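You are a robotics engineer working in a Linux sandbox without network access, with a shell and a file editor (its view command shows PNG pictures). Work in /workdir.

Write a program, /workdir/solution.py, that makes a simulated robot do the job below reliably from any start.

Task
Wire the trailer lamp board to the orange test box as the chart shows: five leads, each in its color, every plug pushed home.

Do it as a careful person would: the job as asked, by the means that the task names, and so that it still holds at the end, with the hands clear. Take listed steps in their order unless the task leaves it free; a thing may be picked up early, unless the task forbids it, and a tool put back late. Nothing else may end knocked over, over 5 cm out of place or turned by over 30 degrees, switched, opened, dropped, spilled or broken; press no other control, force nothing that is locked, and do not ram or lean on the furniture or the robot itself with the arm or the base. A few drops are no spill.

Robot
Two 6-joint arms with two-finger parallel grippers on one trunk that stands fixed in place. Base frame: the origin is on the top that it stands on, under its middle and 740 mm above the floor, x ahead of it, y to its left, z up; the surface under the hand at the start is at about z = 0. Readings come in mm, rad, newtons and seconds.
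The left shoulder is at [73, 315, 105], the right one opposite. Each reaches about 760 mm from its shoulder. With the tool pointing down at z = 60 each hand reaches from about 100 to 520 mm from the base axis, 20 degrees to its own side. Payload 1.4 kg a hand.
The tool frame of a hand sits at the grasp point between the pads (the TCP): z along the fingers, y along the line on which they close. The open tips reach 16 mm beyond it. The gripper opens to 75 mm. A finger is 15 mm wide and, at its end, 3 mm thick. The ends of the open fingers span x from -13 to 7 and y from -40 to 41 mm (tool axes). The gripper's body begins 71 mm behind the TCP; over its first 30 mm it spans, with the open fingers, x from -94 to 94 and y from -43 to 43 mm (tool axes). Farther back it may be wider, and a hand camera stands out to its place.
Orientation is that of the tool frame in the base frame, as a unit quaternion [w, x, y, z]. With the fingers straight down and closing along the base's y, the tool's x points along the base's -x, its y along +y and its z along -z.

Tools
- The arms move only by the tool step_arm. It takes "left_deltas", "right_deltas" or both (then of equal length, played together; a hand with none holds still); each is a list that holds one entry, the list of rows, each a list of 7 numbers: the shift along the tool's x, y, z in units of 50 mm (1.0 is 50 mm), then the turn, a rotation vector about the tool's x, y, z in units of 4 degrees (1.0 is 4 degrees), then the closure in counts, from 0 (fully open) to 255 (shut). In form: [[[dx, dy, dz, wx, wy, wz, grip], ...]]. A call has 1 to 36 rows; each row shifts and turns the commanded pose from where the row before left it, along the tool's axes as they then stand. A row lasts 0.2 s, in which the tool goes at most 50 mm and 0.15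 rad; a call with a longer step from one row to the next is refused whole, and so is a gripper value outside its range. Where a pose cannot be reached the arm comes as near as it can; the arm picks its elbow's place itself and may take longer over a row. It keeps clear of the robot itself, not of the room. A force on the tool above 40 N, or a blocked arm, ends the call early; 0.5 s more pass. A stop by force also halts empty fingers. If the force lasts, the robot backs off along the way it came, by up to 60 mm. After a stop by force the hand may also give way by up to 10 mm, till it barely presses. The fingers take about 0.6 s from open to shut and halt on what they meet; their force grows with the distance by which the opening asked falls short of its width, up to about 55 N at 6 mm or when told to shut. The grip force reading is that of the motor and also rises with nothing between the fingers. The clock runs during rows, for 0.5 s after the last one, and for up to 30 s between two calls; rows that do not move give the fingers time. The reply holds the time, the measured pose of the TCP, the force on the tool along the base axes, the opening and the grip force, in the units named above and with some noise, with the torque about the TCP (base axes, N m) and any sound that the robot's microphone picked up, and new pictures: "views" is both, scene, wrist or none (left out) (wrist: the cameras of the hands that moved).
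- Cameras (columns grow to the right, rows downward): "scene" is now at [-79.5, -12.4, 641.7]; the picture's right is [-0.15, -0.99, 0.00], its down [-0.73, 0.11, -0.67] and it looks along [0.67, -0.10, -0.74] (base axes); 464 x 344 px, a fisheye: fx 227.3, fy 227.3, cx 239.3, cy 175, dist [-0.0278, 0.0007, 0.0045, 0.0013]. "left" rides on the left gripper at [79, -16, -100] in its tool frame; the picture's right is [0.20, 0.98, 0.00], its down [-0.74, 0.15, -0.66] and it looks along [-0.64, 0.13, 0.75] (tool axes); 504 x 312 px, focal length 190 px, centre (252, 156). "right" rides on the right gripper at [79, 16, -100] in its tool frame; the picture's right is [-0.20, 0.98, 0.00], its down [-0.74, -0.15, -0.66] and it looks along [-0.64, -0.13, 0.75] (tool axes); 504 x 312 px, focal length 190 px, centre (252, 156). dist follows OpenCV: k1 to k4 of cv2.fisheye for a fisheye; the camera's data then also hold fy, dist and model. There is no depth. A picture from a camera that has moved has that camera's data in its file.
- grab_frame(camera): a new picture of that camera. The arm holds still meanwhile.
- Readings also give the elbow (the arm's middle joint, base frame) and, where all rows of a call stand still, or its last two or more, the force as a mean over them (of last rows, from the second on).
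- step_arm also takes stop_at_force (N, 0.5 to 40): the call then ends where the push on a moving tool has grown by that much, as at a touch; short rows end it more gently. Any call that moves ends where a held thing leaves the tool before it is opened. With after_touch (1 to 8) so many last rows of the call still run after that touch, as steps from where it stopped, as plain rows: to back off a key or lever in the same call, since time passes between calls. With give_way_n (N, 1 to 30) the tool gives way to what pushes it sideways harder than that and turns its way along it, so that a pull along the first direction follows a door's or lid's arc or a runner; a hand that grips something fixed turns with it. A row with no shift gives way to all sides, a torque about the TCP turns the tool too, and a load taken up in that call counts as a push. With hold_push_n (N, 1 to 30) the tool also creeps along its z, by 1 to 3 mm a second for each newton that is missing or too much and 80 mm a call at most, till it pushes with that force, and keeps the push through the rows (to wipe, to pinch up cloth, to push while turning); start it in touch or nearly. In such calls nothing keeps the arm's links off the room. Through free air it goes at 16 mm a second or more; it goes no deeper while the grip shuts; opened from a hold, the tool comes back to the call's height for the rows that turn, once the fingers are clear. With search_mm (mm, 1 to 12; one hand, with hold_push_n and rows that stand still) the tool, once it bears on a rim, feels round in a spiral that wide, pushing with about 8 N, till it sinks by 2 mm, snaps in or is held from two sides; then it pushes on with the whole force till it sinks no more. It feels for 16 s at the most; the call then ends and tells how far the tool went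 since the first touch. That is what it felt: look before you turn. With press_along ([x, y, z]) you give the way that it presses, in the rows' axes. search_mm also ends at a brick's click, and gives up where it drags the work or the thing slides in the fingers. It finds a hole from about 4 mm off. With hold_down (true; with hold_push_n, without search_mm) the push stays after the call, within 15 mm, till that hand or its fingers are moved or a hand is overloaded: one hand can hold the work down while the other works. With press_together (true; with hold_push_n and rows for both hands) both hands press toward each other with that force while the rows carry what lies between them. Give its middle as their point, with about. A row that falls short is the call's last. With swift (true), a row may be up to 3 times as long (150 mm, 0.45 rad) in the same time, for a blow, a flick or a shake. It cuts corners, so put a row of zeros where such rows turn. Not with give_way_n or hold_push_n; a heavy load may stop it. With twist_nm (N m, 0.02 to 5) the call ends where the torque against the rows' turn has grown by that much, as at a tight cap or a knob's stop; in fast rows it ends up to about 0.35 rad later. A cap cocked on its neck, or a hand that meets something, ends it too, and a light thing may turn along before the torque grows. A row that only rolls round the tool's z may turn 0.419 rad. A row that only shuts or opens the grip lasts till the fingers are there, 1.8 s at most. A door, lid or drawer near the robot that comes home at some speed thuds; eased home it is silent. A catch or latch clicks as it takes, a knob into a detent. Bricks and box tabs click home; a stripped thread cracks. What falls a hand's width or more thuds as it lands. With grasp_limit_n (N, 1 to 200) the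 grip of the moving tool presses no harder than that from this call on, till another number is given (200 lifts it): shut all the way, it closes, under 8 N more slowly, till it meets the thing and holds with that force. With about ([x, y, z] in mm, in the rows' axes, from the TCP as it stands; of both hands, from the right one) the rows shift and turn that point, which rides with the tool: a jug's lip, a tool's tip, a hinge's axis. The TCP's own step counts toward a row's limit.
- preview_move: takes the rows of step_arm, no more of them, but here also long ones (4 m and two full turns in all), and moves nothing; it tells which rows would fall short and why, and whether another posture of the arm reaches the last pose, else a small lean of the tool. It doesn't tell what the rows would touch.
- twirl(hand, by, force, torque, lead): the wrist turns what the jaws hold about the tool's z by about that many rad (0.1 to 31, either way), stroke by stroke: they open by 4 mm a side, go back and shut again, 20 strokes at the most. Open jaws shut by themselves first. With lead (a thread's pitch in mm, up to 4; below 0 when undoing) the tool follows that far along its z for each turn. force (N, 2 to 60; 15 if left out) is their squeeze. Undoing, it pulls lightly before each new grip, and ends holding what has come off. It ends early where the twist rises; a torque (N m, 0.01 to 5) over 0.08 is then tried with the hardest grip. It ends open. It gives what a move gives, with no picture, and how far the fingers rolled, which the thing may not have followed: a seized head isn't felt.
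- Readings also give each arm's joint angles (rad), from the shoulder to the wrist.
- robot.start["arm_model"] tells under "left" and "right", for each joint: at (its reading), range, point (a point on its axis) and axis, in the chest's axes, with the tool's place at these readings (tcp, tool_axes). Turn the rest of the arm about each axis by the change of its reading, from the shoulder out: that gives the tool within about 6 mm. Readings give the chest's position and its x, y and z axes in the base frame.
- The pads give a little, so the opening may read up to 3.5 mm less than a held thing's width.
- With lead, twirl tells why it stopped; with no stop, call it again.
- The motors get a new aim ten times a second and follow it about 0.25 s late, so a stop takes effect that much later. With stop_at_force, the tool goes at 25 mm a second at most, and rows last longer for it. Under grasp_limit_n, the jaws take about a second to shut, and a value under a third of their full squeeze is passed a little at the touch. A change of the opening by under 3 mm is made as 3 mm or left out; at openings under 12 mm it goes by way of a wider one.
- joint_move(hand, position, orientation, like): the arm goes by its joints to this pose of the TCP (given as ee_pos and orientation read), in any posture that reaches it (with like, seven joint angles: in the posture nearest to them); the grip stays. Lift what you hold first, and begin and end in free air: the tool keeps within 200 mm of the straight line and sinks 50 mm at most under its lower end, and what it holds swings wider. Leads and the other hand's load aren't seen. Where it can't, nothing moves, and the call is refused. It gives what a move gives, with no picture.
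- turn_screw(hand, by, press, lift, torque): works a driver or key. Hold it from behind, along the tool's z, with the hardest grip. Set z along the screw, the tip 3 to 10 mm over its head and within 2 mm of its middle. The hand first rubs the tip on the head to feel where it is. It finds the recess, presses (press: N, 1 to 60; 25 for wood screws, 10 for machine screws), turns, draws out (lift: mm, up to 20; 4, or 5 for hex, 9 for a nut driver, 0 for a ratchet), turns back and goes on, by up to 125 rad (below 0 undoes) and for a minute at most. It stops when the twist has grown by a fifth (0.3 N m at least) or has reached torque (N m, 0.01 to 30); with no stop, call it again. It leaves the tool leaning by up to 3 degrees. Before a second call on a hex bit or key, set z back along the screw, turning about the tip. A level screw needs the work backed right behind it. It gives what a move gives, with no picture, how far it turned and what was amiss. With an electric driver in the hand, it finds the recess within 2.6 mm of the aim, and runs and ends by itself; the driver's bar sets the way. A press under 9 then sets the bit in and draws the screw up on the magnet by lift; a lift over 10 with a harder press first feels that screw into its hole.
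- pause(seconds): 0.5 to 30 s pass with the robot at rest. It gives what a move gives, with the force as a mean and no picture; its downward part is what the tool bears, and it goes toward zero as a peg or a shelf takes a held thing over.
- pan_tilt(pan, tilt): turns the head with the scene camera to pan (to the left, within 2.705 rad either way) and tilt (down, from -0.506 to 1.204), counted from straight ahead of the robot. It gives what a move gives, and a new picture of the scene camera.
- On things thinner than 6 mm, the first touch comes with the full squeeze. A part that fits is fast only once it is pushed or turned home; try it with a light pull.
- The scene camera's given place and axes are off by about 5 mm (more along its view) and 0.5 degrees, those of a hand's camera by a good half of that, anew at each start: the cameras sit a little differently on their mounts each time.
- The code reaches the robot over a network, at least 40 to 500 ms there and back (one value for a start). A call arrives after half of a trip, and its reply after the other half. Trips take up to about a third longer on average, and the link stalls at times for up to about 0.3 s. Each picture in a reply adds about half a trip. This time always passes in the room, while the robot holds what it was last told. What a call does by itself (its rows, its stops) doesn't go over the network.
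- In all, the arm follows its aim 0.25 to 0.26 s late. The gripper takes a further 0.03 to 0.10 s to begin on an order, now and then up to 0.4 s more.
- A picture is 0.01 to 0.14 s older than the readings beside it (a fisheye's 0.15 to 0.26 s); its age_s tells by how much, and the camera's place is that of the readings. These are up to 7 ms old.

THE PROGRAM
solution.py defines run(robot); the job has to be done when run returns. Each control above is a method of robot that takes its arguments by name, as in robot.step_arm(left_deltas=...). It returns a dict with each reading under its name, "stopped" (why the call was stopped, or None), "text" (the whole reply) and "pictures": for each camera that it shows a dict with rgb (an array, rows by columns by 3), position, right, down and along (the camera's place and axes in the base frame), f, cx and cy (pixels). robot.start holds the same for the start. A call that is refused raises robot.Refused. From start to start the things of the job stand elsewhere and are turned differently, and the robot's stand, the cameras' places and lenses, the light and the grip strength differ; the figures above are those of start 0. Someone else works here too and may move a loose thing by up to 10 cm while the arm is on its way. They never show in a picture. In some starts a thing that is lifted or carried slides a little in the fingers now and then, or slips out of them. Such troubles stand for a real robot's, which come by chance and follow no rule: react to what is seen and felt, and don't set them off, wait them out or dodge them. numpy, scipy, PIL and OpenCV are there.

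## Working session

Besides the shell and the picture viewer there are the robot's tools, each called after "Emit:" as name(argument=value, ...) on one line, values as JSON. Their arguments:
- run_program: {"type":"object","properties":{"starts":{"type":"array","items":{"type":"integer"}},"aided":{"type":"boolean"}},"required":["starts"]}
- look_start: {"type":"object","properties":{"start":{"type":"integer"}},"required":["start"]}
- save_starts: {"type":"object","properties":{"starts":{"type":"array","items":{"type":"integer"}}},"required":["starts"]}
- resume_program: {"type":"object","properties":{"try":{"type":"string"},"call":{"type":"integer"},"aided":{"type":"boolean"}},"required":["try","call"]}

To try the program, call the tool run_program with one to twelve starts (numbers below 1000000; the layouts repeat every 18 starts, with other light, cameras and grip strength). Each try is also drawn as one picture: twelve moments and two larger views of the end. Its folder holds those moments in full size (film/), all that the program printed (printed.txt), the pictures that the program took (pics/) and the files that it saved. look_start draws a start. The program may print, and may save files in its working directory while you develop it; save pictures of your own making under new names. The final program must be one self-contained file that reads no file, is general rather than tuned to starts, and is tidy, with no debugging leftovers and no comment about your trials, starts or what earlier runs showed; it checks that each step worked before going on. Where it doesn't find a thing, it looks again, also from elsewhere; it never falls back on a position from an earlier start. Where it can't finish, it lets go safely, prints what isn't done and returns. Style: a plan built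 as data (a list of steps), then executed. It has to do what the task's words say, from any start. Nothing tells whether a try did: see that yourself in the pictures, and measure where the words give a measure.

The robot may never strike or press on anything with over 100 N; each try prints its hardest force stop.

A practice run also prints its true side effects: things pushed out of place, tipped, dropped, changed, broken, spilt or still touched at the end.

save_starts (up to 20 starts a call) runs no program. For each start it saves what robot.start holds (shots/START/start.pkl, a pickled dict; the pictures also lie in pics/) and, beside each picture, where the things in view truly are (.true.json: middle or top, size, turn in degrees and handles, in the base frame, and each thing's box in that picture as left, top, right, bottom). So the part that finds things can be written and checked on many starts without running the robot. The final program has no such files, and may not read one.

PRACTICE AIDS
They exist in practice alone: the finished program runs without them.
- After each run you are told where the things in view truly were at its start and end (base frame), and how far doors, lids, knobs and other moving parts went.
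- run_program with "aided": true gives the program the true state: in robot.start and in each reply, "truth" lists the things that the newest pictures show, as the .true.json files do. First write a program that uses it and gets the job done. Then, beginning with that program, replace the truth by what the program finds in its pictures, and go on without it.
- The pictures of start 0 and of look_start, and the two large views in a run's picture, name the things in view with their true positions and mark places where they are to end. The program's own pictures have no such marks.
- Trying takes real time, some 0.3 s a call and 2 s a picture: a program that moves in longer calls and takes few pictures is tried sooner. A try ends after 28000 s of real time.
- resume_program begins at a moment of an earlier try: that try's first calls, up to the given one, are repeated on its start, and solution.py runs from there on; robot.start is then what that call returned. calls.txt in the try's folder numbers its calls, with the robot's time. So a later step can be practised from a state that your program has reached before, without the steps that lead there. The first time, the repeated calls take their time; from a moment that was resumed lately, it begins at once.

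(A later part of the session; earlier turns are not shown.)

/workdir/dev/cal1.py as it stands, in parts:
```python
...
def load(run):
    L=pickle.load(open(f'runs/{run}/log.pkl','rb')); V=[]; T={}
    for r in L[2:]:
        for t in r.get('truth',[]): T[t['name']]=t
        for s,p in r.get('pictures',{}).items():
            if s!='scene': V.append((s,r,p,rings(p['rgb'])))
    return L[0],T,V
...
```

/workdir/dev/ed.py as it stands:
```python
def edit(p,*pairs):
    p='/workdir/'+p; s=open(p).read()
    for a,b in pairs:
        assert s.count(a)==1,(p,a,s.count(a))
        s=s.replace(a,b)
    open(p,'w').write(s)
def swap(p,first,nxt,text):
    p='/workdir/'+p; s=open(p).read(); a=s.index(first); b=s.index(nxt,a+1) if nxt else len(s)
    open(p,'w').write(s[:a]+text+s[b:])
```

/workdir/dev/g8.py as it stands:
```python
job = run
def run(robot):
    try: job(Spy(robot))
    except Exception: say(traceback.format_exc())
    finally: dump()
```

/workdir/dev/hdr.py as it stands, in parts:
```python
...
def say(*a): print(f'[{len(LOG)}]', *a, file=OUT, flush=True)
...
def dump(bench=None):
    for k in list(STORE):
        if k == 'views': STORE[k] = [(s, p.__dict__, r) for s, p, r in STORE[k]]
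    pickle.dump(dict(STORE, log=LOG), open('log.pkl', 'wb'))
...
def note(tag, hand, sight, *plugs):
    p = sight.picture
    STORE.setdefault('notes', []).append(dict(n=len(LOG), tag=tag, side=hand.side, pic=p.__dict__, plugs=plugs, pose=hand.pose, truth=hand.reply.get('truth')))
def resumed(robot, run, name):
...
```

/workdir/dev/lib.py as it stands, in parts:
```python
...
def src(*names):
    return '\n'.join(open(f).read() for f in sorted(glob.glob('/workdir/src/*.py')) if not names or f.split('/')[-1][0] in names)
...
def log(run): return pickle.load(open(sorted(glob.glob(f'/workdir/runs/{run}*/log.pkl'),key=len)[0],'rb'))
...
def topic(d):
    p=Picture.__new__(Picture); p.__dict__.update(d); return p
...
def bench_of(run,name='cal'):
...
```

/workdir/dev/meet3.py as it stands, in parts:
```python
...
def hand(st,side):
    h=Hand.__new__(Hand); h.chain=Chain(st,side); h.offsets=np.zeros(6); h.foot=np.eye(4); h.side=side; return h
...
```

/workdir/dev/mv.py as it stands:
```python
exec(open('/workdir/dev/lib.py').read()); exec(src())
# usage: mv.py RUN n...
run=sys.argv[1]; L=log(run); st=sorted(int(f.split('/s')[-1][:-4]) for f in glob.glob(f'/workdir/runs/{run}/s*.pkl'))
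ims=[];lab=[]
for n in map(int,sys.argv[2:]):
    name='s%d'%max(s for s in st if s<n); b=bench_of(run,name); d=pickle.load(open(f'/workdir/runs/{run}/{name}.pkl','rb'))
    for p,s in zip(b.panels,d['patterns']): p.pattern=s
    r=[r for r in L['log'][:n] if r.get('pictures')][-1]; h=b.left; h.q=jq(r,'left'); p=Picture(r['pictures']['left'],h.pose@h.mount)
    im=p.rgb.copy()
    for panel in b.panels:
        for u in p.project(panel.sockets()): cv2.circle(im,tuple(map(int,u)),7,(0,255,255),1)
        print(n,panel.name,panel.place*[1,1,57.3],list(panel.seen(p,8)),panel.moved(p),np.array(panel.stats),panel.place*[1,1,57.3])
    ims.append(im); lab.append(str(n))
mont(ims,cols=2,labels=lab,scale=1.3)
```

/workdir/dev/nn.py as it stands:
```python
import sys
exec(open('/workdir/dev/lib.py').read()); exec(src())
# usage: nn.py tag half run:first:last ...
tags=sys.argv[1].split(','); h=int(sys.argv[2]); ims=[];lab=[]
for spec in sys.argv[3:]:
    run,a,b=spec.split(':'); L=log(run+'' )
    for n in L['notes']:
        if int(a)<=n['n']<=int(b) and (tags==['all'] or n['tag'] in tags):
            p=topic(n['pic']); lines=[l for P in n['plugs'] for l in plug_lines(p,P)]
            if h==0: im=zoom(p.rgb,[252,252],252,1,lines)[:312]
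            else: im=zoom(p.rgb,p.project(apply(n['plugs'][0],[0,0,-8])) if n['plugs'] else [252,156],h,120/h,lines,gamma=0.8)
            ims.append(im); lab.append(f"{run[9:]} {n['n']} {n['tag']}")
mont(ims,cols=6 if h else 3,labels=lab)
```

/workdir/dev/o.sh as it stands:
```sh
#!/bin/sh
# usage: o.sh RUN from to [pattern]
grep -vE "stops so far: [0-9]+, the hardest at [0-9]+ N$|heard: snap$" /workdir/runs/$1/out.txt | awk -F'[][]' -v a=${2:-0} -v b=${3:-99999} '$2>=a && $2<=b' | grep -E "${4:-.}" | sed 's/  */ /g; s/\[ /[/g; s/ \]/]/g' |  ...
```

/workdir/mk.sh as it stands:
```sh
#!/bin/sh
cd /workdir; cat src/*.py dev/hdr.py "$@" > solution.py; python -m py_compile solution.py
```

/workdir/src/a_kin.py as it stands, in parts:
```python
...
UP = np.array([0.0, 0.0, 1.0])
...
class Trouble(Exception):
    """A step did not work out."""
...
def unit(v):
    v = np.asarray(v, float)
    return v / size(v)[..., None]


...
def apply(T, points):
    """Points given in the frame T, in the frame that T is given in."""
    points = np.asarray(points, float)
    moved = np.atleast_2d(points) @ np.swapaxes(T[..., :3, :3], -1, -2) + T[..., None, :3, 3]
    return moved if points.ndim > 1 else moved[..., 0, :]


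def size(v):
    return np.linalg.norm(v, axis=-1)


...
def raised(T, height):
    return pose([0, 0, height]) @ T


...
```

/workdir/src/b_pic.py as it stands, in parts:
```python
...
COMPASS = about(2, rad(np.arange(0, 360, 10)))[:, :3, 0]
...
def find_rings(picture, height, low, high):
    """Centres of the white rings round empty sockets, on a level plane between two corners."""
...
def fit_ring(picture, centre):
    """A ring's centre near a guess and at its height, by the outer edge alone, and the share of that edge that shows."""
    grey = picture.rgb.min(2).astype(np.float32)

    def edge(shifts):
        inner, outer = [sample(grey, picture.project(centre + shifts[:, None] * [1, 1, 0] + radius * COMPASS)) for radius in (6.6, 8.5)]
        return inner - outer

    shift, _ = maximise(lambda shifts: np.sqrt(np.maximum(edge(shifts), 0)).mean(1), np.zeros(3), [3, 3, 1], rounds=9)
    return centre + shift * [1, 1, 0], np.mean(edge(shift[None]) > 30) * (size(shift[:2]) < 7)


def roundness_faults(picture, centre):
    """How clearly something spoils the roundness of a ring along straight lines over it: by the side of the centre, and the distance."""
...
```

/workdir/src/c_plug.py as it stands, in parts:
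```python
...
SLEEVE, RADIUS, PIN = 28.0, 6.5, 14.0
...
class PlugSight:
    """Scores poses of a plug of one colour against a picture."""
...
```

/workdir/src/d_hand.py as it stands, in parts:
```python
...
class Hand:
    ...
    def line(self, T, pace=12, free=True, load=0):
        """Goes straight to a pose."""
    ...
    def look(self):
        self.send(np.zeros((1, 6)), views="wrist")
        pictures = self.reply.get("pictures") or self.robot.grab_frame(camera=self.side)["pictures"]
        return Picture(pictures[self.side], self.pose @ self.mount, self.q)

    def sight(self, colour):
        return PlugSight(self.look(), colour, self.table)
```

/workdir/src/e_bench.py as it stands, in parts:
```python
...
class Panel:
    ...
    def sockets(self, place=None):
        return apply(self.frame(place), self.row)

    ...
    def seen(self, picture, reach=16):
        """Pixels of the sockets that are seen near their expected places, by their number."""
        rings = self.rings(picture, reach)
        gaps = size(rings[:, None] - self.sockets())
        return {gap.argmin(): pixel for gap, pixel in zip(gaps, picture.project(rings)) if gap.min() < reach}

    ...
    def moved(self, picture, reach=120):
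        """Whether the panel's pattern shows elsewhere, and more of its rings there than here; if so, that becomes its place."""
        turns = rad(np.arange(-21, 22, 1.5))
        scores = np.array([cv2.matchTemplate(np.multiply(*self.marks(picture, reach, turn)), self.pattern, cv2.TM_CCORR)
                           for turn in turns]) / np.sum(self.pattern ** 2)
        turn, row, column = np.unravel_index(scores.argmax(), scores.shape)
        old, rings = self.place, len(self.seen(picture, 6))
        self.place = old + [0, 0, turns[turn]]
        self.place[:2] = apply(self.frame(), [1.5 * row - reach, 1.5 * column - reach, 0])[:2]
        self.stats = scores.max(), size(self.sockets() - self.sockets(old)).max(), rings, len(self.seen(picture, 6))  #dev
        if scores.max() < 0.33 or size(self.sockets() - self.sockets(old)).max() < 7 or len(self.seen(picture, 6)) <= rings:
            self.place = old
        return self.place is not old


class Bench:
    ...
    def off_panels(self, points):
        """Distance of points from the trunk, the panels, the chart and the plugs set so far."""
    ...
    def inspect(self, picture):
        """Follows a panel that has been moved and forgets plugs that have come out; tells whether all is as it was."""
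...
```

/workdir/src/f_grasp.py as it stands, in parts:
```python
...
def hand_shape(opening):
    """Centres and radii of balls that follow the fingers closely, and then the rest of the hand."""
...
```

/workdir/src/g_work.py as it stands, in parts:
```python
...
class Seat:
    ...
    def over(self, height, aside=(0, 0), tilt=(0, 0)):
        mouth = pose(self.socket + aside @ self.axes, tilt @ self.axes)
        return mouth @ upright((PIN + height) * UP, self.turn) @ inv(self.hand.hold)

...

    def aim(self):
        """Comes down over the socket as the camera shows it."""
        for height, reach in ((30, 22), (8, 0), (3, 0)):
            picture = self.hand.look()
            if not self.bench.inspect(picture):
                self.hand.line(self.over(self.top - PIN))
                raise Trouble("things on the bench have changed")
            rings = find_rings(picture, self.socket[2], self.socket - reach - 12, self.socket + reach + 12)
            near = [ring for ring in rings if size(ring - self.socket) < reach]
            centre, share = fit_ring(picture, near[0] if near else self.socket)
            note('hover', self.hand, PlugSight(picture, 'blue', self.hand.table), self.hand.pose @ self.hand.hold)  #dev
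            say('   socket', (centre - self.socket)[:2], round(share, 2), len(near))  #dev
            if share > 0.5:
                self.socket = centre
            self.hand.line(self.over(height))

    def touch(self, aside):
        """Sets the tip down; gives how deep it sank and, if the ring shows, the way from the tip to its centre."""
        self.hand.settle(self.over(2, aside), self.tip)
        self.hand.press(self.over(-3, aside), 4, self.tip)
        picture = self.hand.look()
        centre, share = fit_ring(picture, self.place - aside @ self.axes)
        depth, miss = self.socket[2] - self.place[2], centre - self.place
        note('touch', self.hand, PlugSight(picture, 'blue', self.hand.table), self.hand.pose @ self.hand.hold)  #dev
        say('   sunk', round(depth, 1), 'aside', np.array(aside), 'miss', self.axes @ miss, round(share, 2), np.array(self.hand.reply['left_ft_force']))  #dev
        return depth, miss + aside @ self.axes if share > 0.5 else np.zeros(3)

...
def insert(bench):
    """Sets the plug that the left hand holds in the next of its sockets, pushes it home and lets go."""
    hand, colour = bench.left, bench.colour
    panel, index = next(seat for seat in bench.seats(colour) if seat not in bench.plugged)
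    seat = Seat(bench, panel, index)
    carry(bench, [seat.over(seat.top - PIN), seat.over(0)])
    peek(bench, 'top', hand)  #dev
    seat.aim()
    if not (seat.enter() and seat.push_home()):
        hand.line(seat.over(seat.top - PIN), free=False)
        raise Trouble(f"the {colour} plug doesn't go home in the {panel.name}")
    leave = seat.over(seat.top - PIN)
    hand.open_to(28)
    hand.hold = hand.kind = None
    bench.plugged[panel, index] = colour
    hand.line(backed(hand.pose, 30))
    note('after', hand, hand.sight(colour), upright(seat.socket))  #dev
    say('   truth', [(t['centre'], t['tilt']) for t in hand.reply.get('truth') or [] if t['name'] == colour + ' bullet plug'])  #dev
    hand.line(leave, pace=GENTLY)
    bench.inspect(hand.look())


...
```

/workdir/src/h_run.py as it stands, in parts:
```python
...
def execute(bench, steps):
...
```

View /workdir/pics/a.png

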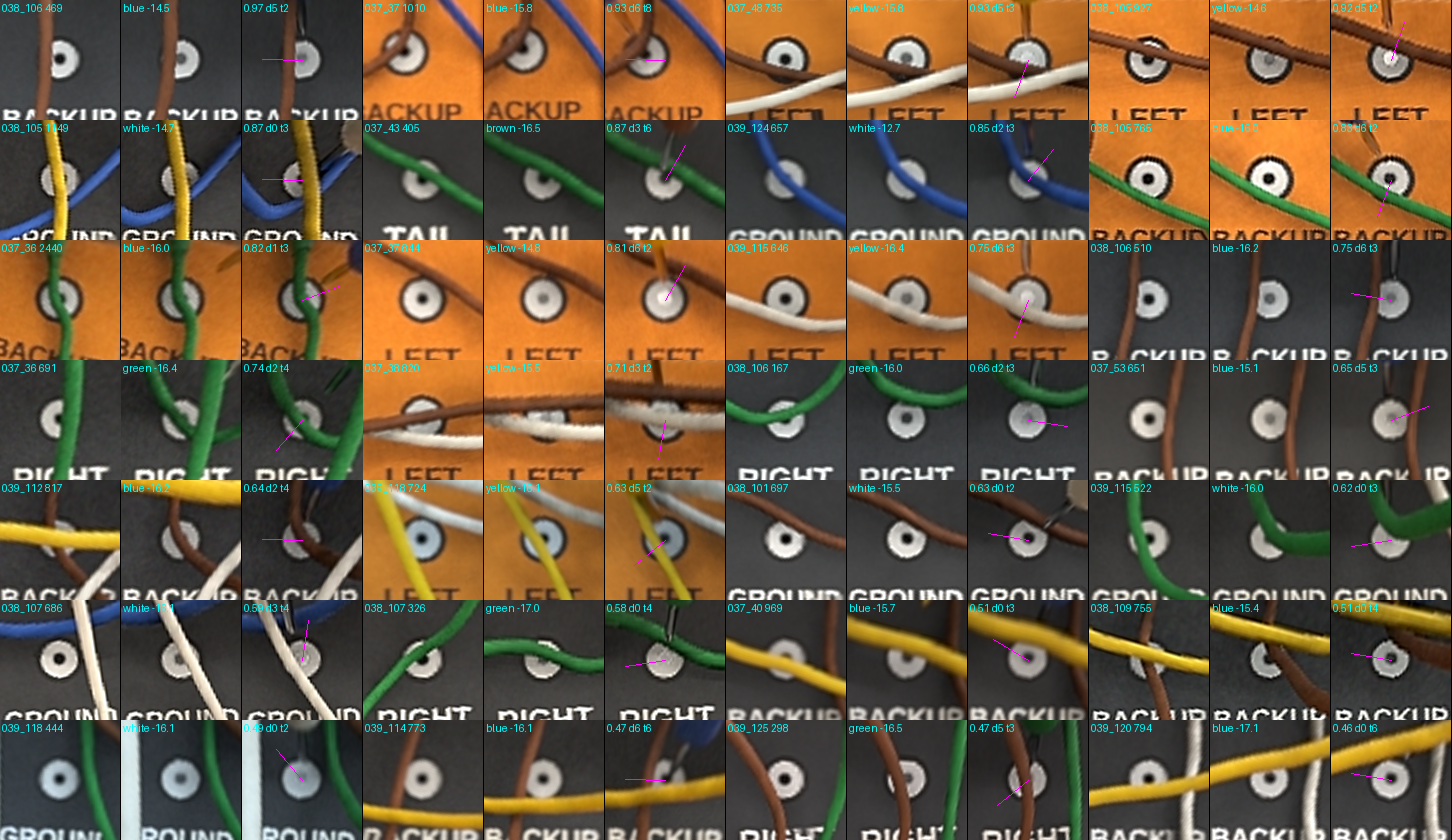

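```bash
cd /workdir; python - <<'E'
exec(open('/workdir/dev/ed.py').read())
swap('src/g_work.py','    def aim(self):','    def touch(self','''    def aim(self, *heights):
        """Comes down over the socket as the camera shows it; gives the way from its centre to a cord that lies over it, or None."""
        faults = []
        for height in heights:
            picture = self.hand.look()
            if not self.bench.inspect(picture):
                self.hand.line(self.over(self.top - PIN))
                raise Trouble("things on the bench have changed")
            rings = find_rings(picture, self.socket[2], self.socket - 34, self.socket + 34)
            near = [ring for ring in rings if size(ring - self.socket) < 22]
            centre, share = fit_ring(picture, near[0] if near else self.socket)
            note('hover', self.hand, PlugSight(picture, 'blue', self.hand.table), self.hand.pose @ self.hand.hold)  #dev
            say('   socket', (centre - self.socket)[:2], round(share, 2), len(near))  #dev
            if share > 0.5:
                self.socket = centre
            faults.append(roundness_faults(picture, self.socket))
            self.hand.line(self.over(height))
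        faults = np.min(faults, 0).max(1)
        say('   faults', faults.max().round(2), 10 * faults.argmax())  #dev
        return COMPASS[faults.argmax()] if faults.max() > 0.7 else None

    def sweep(self, stroke):
        """Pushes a cord off the socket with the pin, passing beside the hole."""
        start, end = [self.axes @ (way + 8 * np.cross(UP, unit(stroke))) for way in (-13 * unit(stroke), stroke)]
        self.hand.line(self.over(8, start))
        self.hand.line(self.over(0, start), pace=4, free=False)
        say('   sweeping', self.place - self.socket, np.array(self.hand.reply['left_ft_force'])); note('sweep', self.hand, self.hand.sight('blue'), self.hand.pose @ self.hand.hold)  #dev
        self.hand.line(self.over(0, end), pace=4, free=False)
        say('   swept', self.place - self.socket, np.array(self.hand.reply['left_ft_force'])); note('sweep', self.hand, self.hand.sight('blue'), self.hand.pose @ self.hand.hold)  #dev
        for aside in (end, (0, 0)):
            self.hand.line(self.over(30, aside))

''')
edit('src/g_work.py',('''    seat.aim()
''','''    cord = seat.aim(30, 8, 3)
    for length in (22, -22, 36):
        if cord is not None:
            seat.sweep(length * cord)
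            cord = seat.aim(8, 3)
'''))
E
cat > dev/k3.py <<'E'
def run(robot):
    try:
        b = resumed(robot, 'RUN', 'sCALL')
        execute(b, [(b.colour, s, a) for s, a in STEPS])
    except Exception: print(traceback.format_exc())
    finally: dump()
E
cat > dev/res.sh <<'E'
#!/bin/sh
# usage: res.sh RUN CALL 'steps expression'
cd /workdir; sed "s/RUN/$1/; s/CALL/$2/; s/STEPS/$3/" dev/k3.py > dev/_k.py; ./mk.sh dev/_k.py
E
chmod +x dev/res.sh; dev/res.sh 039_start124 657 'ROUTE'; sed -n 655,660p runs/039_start124/calls.txt | cut -c1-120
```

```text
655 1782.3 s step_arm
656 1790.7 s step_arm
657 1794.4 s step_arm
658 1802.3 s step_arm
659 1807.9 s step_arm
660 1808.8 s step_arm
```

Emit:
resume_program(try="039_start124", call=657)

```text
start 124: the program ran to its end; ended at 1911 s after 58 calls; force stops 0; side effects: none; picture: runs/040_start124/film.png
truly, at the start (base frame, mm): white test lead middle [388.0, 790.0, 2.0]; brown test lead middle [562.0, -188.0, 3.0]; brown bullet plug middle [464.0, -106.0, 7.0], turned 57.0 degrees; brown bullet plug middle [446.0, -134.0, 7.0], turned 57.0 degrees; yellow test lead middle [592.0, 573.0, 2.0]; yellow bullet plug middle [467.0, 602.0, 7.0], turned 85.0 degrees; yellow bullet plug middle [464.0, 570.0, 7.0], turned 85.0 degrees; green test lead middle [406.0, -176.0, 2.0]; green bullet plug middle [278.0, -178.0, 7.0], turned 98.0 degrees; green bullet plug middle [283.0, -210.0, 7.0], turned 98.0 degrees; blue test lead middle [365.0, 608.0, 2.0]; trailer lamp board middle [410.0, 240.0, 46.0], turned -90.0 degrees; five way test box middle [270.0, 240.0, 24.0], turned -90.0 degrees; wiring chart middle [592.0, 206.0, 133.0], turned -90.0 degrees
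truly, at the end (base frame, mm): white test lead middle [332.0, 253.0, 60.0]; white bullet plug middle [392.0, 240.0, 51.0], turned -80.0 degrees; brown test lead middle [380.0, 241.0, 62.0]; brown bullet plug middle [392.0, 170.0, 51.0], turned 104.0 degrees; yellow test lead middle [592.0, 573.0, 2.0]; yellow bullet plug middle [467.0, 602.0, 7.0], turned 85.0 degrees; yellow bullet plug middle [464.0, 570.0, 7.0], turned 85.0 degrees; green test lead middle [381.0, 98.0, 73.0]; green bullet plug middle [392.0, 90.0, 51.0], turned 156.0 degrees; blue test lead middle [379.0, 236.0, 82.0]; blue bullet plug middle [392.0, 310.0, 51.0], turned 100.0 degrees; trailer lamp board middle [410.0, 240.0, 46.0], turned -90.0 degrees; five way test box middle [270.0, 240.0, 24.0], turned -90.0 degrees; wiring chart middle [592.0, 206.0, 133.0], turned -90.0 degrees
```

```bash
cd /workdir; dev/o.sh 040_start124 0 100 'STEP|TROUBLE|faults|swe|sunk|pushed|eased|robot'; python dev/nn.py hover,sweep,touch,after 60 040_start124:0:100
```

```text
[0] STEP white ('back', None, 1) insert 1794
[8] faults 0.81 320
[10] sweeping [-4.1 15.6 1.1] [0.6 0.2 3.1]
[12] swept [18.8 -4. -0.] [-4.6 2.1 -1.1]
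[19] faults 0.83 320
[21] sweeping [4.1 -14.2 -0.1] [0.2 -0.7 3.2]
[23] swept [-21.5 7.6 1.1] [3.9 -1.6 1.3]
[30] faults 0.74 140
[32] sweeping [4.5 -14.2 0.1] [-1.3 1. 3.3]
[34] swept [-32.4 17.2 1.2] [3.5 -1.7 0.5]
[41] faults 0.21 210
[44] sunk 1.4 aside [0. 5.] miss [1.6 -5.6] 0.92 [1.2 -1.3 9.8]
[49] sunk 9.3 aside [0. 0.] miss [9.8 1.1] 0.0 [0.7 0.3 7.]
[50] pushed 8 [0. 0.] False [-0.7 -0.1 -13.5] [-1.3 1.6 14.9]
[51] pushed 14 [0. 0.] True [-2. 1.1 -21.4] [-4.5 -0.8 20.6]
[53] eased [0.1 0.2 -15.9]
```

View /workdir/pics/a.png

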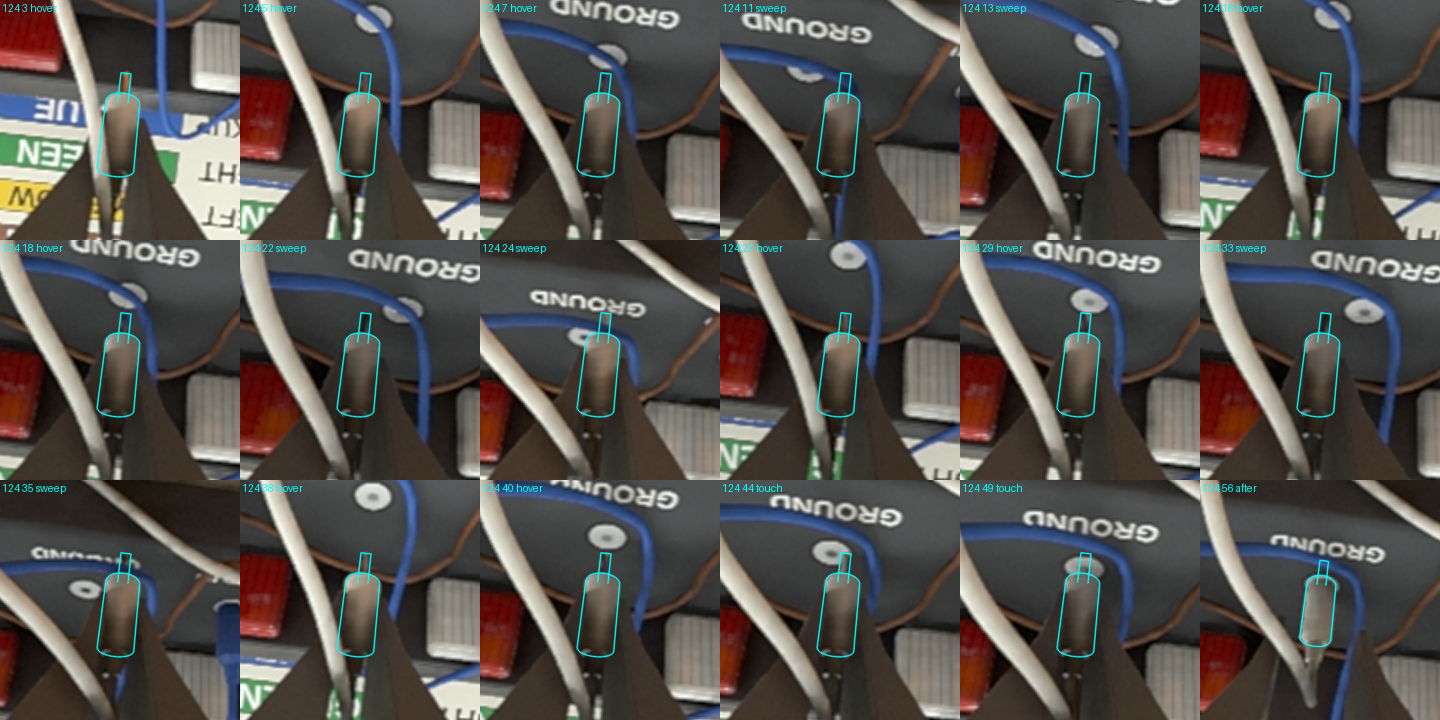

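```bash
cd /workdir; python - <<'E'
exec(open('/workdir/dev/ed.py').read())
swap('src/g_work.py','    def sweep(self','    def touch(self','''    def sweep(self, way):
        """Pushes a cord off the socket with the pin, passing beside the hole and as far as the fingers have room."""
        path = np.array([self.over(0, self.axes @ (along * way + 8 * np.cross(UP, way))) for along in range(-13, 36, 4)])
        balls, radii = hand_shape(12)
        blocked = (self.bench.off_panels(apply(path[4:], balls)) - radii).min(1) < 3
        end = path[3 + np.argmax(np.r_[blocked, True])]
        say('   sweep', way, blocked * 1)  #dev
        for T in (raised(path[0], 8), path[0], end, raised(end, 30), self.over(30)):
            self.hand.line(T, pace=5, free=False)

''')
edit('src/g_work.py',('''    for length in (22, -22, 36):
        if cord is not None:
            seat.sweep(length * cord)
''','''    for side in (1, 1, -1, 1):
        if cord is not None:
            seat.sweep(side * cord)
'''))
E
cat > dev/k3.py <<'E'
def run(robot):
    try:
        def at(r, c): return float(open(f'/workdir/runs/{r}/calls.txt').read().split(f'\n{c} ')[1].split()[0])
        r, c = min(CASES, key=lambda rc: abs(at(*rc) - robot.start['time_s']))
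        b = resumed(robot, r, f's{c}')
        execute(b, [(b.colour, s, a) for s, a in STEPS])
    except Exception: print(traceback.format_exc())
    finally: dump()
E
cat > dev/res.sh <<'E'
#!/bin/sh
# usage: res.sh "[('RUN',CALL),...]" 'steps expression'
cd /workdir; sed "s/CASES/$1/; s/STEPS/$2/" dev/k3.py > dev/_k.py; ./mk.sh dev/_k.py
E
dev/res.sh "[('038_start105',306),('038_start111',446)]" 'ROUTE'
```

```text
(no output)
```

Emit:
resume_program(try="038_start105", call=306)

```text
start 105: the program ran to its end; ended at 849 s after 47 calls; force stops 0; side effects: none; picture: runs/041_start105/film.png
truly, at the start (base frame, mm): white test lead middle [574.0, 676.0, 2.0]; white bullet plug middle [446.0, 673.0, 7.0], turned 99.0 degrees; white bullet plug middle [451.0, 641.0, 6.0], turned 99.0 degrees; brown test lead middle [557.0, -179.0, 2.0]; brown bullet plug middle [439.0, -130.0, 7.0], turned 75.0 degrees; brown bullet plug middle [431.0, -161.0, 6.0], turned 75.0 degrees; yellow test lead middle [428.0, 492.0, 2.0]; yellow bullet plug middle [301.0, 505.0, 7.0], turned 91.0 degrees; yellow bullet plug middle [302.0, 473.0, 7.0], turned 91.0 degrees; green test lead middle [447.0, -279.0, 2.0]; green bullet plug middle [326.0, -321.0, 7.0], turned 117.0 degrees; green bullet plug middle [341.0, -350.0, 7.0], turned 117.0 degrees; blue test lead middle [373.0, 563.0, 2.0]; blue bullet plug middle [249.0, 594.0, 6.0], turned 83.0 degrees; blue bullet plug middle [246.0, 563.0, 6.0], turned 83.0 degrees; five way test box middle [270.0, 140.0, 24.0], turned -90.0 degrees
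truly, at the end (base frame, mm): brown test lead middle [315.0, 107.0, 67.0]; brown bullet plug middle [393.0, 67.0, 51.0], turned -163.0 degrees; green test lead middle [312.0, 12.0, 64.0]; green bullet plug middle [391.0, -13.0, 51.0], turned 155.0 degrees; trailer lamp board middle [412.0, 136.0, 46.0], turned -91.0 degrees; five way test box middle [270.0, 140.0, 24.0], turned -90.0 degrees; wiring chart middle [602.0, 104.0, 133.0], turned -92.0 degrees
```

Emit:
resume_program(try="038_start111", call=446)

```text
start 111: the program ran to its end; ended at 1269 s after 49 calls; force stops 0; side effects: none; picture: runs/042_start111/film.png
truly, at the start (base frame, mm): white test lead middle [407.0, 621.0, 2.0]; white bullet plug middle [288.0, 574.0, 6.0], turned 119.0 degrees; white bullet plug middle [304.0, 546.0, 7.0], turned 119.0 degrees; brown test lead middle [608.0, -166.0, 2.0]; brown bullet plug middle [506.0, -242.0, 7.0], turned 119.0 degrees; yellow test lead middle [478.0, 419.0, 2.0]; yellow bullet plug middle [368.0, 483.0, 7.0], turned 67.0 degrees; yellow bullet plug middle [355.0, 454.0, 7.0], turned 67.0 degrees; green test lead middle [579.0, -403.0, -17.0]; green bullet plug middle [482.0, -328.0, 7.0], turned 57.0 degrees; green bullet plug middle [464.0, -356.0, 7.0], turned 57.0 degrees; blue test lead middle [507.0, 522.0, 2.0]; blue bullet plug middle [386.0, 563.0, 7.0], turned 78.0 degrees; blue bullet plug middle [379.0, 532.0, 7.0], turned 78.0 degrees; trailer lamp board middle [410.0, 140.0, 46.0], turned -90.0 degrees
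truly, at the end (base frame, mm): white test lead middle [312.0, 141.0, 68.0]; white bullet plug middle [392.0, 140.0, 51.0], turned -58.0 degrees; brown test lead middle [385.0, 158.0, 71.0]; brown bullet plug middle [392.0, 70.0, 51.0], turned -161.0 degrees; yellow test lead middle [478.0, 419.0, 2.0]; green test lead middle [336.0, 32.0, 63.0]; green bullet plug middle [392.0, -10.0, 51.0], turned -149.0 degrees; blue test lead middle [507.0, 522.0, 2.0]; trailer lamp board middle [410.0, 140.0, 46.0], turned -90.0 degrees; five way test box middle [265.0, 144.0, 24.0], turned -89.0 degrees; wiring chart middle [589.0, 116.0, 133.0], turned -93.0 degrees
```

```bash
cd /workdir; for r in 041_start105 042_start111; do dev/o.sh $r 0 100 'STEP|TROUBLE|meet|seen|closed|hold|faults|swe|sunk|eased|robot'; done; python dev/nn.py take,hold 60 041_start105:0:100 042_start111:0:100
```

```text
[0] STEP brown (None, 'pin', 1) hand_over 739
[0] meet -77 cost [6.2 6.4 6.3 4.9] [221. 31. 157.] roll 87.0 pin [0.6 0. -0.8] giver [-0.4 0.7 -0.6] taker [0.4 -0.3 -0.9]
[4] seen 0.79 [1.4 -1.6 -1.4] [-1.7 -0.4 0.]
[6] seen 0.56 [0.6 -4.1 1.] [-1.2 -0.4 -0.]
[9] closed 11.5
[12] hold left score 0.66 off [0.5 0.9 -1.1] angle [25.1 24.8] 11.5
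[14] STEP brown ('back', None, 1) insert 767
[22] faults 0.3 80
[27] sunk 4.9 aside [0. 5.] miss [7.7 -4.8] 0.0 [-2.9 0.9 10.9]
[31] sunk 3.0 aside [0. 0.] miss [5.5 0.3] 0.89 [-3.4 2.5 10.4]
[34] sunk 2.7 aside [0. -0.] miss [2. 0.2] 0.92 [0.5 -1.5 12.9]
[38] sunk 10.3 aside [0. 0.] miss [9. 1.3] 0.0 [0. 0. 7.4]
[42] eased [1.2 0.4 -15.9]
[0] STEP white (None, 'pin', 1) hand_over 1148
[0] meet -90 cost [0.6 0.7 0.7 0.6] [202. 77. 183.] roll 120.0 pin [0.7 -0.3 -0.6] giver [-0.3 0.6 -0.7] taker [0.4 -0.4 -0.8]
[7] seen 0.6 [-0.5 -0.1 1.4] [0.9 -0.6 -0.]
[9] seen 0.48 [0.5 -1.3 3.5] [-0.8 -0.9 -0.]
[12] closed 11.6
[15] hold left score 0.46 off [0.2 0.5 0.2] angle [24.5 24.7] 11.6
[17] STEP white ('back', None, 1) insert 1192
[25] faults 0.16 100
[28] sunk 2.1 aside [0. 5.] miss [5. -6.5] 1.0 [-1.1 0.1 11.2]
[34] sunk 2.7 aside [0. 0.] miss [-4.3 1.6] 0.94 [-0.4 -0.6 13.]
[40] sunk 9.8 aside [0. 0.1] miss [9.7 1.1] 0.0 [0. -0.9 7.5]
[44] eased [0. -0.2 -16.3]
```

View /workdir/pics/a.png

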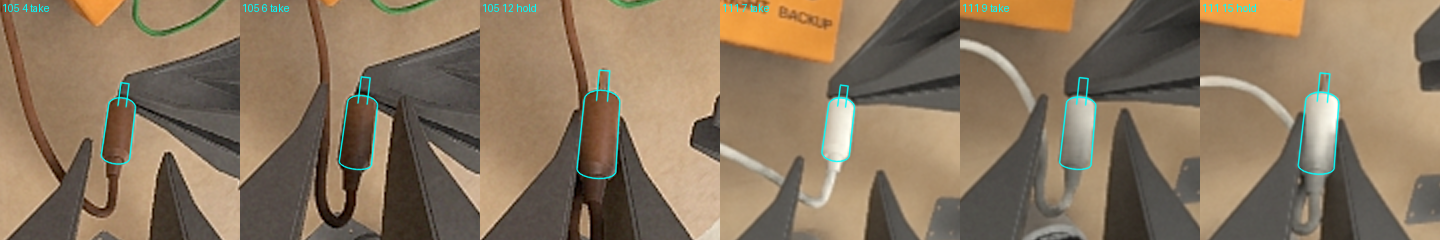

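```bash
cd /workdir; python - <<'E'
exec(open('/workdir/dev/ed.py').read())
edit('src/b_pic.py',(''' > 30) * (size(shift[:2]) < 7)''',''' > 30)'''))
edit('src/g_work.py',('''            centre, share = fit_ring(picture, near[0] if near else self.socket)
''','''            guess = near[0] if near else self.socket
            centre, share = fit_ring(picture, guess)
'''),('''            if share > 0.5:
                self.socket = centre
''','''            if share > 0.5 and size(centre - guess) < 7:
                self.socket = centre
'''))
E
cat > dev/mv2.py <<'E'
exec(open('/workdir/dev/lib.py').read()); exec(src())
import re
for run in sys.argv[1:]:
    L=log(run); d=f'/workdir/runs/{run}'; b=bench_of(run,'cal'); c=pickle.load(open(d+'/cal.pkl','rb'))
    for p,s in zip(b.panels,c['patterns']): p.pattern=s
    k=0
    for x in L['notes']:
        if x['tag'] in('hover','after','check'):
            p=topic(x['pic'])
            for panel in b.panels:
                R=panel.rings(p,60)
                if len(R) and size(R[:,None]-panel.sockets()).min(1).max()>6:
                    k+=1; old=panel.place
                    if panel.moved(p): print(run,x['n'],x['tag'],panel.name,np.array(panel.stats),old*[1,1,57.3],panel.place*[1,1,57.3],flush=True)
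    print(run,'tested',k,flush=True)
E
(python dev/mv2.py 039_start11[2-7] 039_start116 039_start112 039_start113 039_start114 039_start115 039_start117 039_start118 039_start119 2>&1 > /tmp/m1 || true; python dev/mv2.py 039_start116 039_start112 039_start113 039_start114 039_start115 039_start117 039_start118 039_start119 > /tmp/m1 2>&1) >/dev/null 2>&1 & python dev/mv2.py 037_start44 037_start49 039_start120 039_start121 039_start124 039_start125 038_start101 038_start105 038_start107 038_start110 038_start111 > /tmp/m2 2>&1; wait; cat /tmp/m1 /tmp/m2
```

```text
039_start116 208 hover lamp board [ 0.79 10.05  2.    4.  ] [389.06 141.89  -0.06] [395.1  140.54   1.44]
039_start116 tested 5
039_start112 tested 1
039_start113 tested 1
039_start114 tested 2
039_start115 tested 1
039_start117 tested 4
039_start118 tested 3
039_start119 871 hover test box [ 0.55 56.24  0.    1.  ] [280.09  87.61  -0.07] [308.37 130.42   4.43]
039_start119 tested 1
037_start44 186 hover lamp board [ 0.64 15.44  2.    4.  ] [388.88 142.27  -0.06] [396.45 141.16   2.94]
037_start44 tested 2
037_start49 474 hover test box [ 0.39 29.65  1.    3.  ] [281.76  88.76   0.09] [298.32  88.12  -7.41]
037_start49 tested 1
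039_start120 tested 4
039_start121 tested 0
039_start124 tested 1
039_start125 tested 0
038_start101 tested 0
038_start105 tested 2
038_start107 466 hover lamp board [0.54 7.5  0.   2.  ] [396.18 145.19   2.53] [400.41 151.39   2.53]
038_start107 517 hover lamp board [0.53 7.5  0.   3.  ] [400.41 151.39   2.53] [396.18 145.19   2.53]
038_start107 tested 3
038_start110 tested 4
038_start111 tested 4
```

```bash
cd /workdir; python - <<'E'
exec(open('/workdir/dev/ed.py').read())
edit('src/e_bench.py',('''.max() < 7 or len(self.seen(picture, 6)) <= rings:''','''.max() < 9 or len(self.seen(picture, 8)) <= rings:'''))
E
python dev/mv.py 039_start119 865; python dev/mv.py 037_start49 467; python dev/mv.py 037_start36 522; python dev/mv.py 039_start117 1772 1782; ./mk.sh dev/g8.py
```

```text
865 test box [280.09  87.61  -0.07] [] True [ 0.51 55.21  0.    1.  ] [306.87 130.31   4.43]
865 lamp board [393.16  95.85  -0.39] [np.int64(1)] False [0.71 0.   1.   1.  ] [393.16  95.85  -0.39]
467 test box [281.76  88.76   0.09] [np.int64(4)] True [ 0.5 25.7  1.   3. ] [296.99  90.2   -5.91]
467 lamp board [391.67  88.94   0.09] [np.int64(2), np.int64(1)] False [0.59 1.5  2.   2.  ] [391.67  88.94   0.09]
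522 test box [232.91  42.92  -0.08] [] True [ 0.54 48.8   0.    2.  ] [250.21  18.68 -13.58]
522 lamp board [350.37  40.47   1.  ] [np.int64(1), np.int64(2), np.int64(3), np.int64(4)] False [0.7  3.35 4.   4.  ] [350.37  40.47   1.  ]
1772 test box [289.63 141.75   0.03] [] False [  0.09 157.57   0.     0.  ] [289.63 141.75   0.03]
1772 lamp board [408.31 143.34  -0.86] [np.int64(0)] False [  0.33 166.75   1.     0.  ] [408.31 143.34  -0.86]
1782 test box [289.63 141.75   0.03] [] False [  0.08 128.27   0.     0.  ] [289.63 141.75   0.03]
1782 lamp board [509.61  68.28  18.64] [] False [  0.44 114.74   0.     0.  ] [509.61  68.28  18.64]
```

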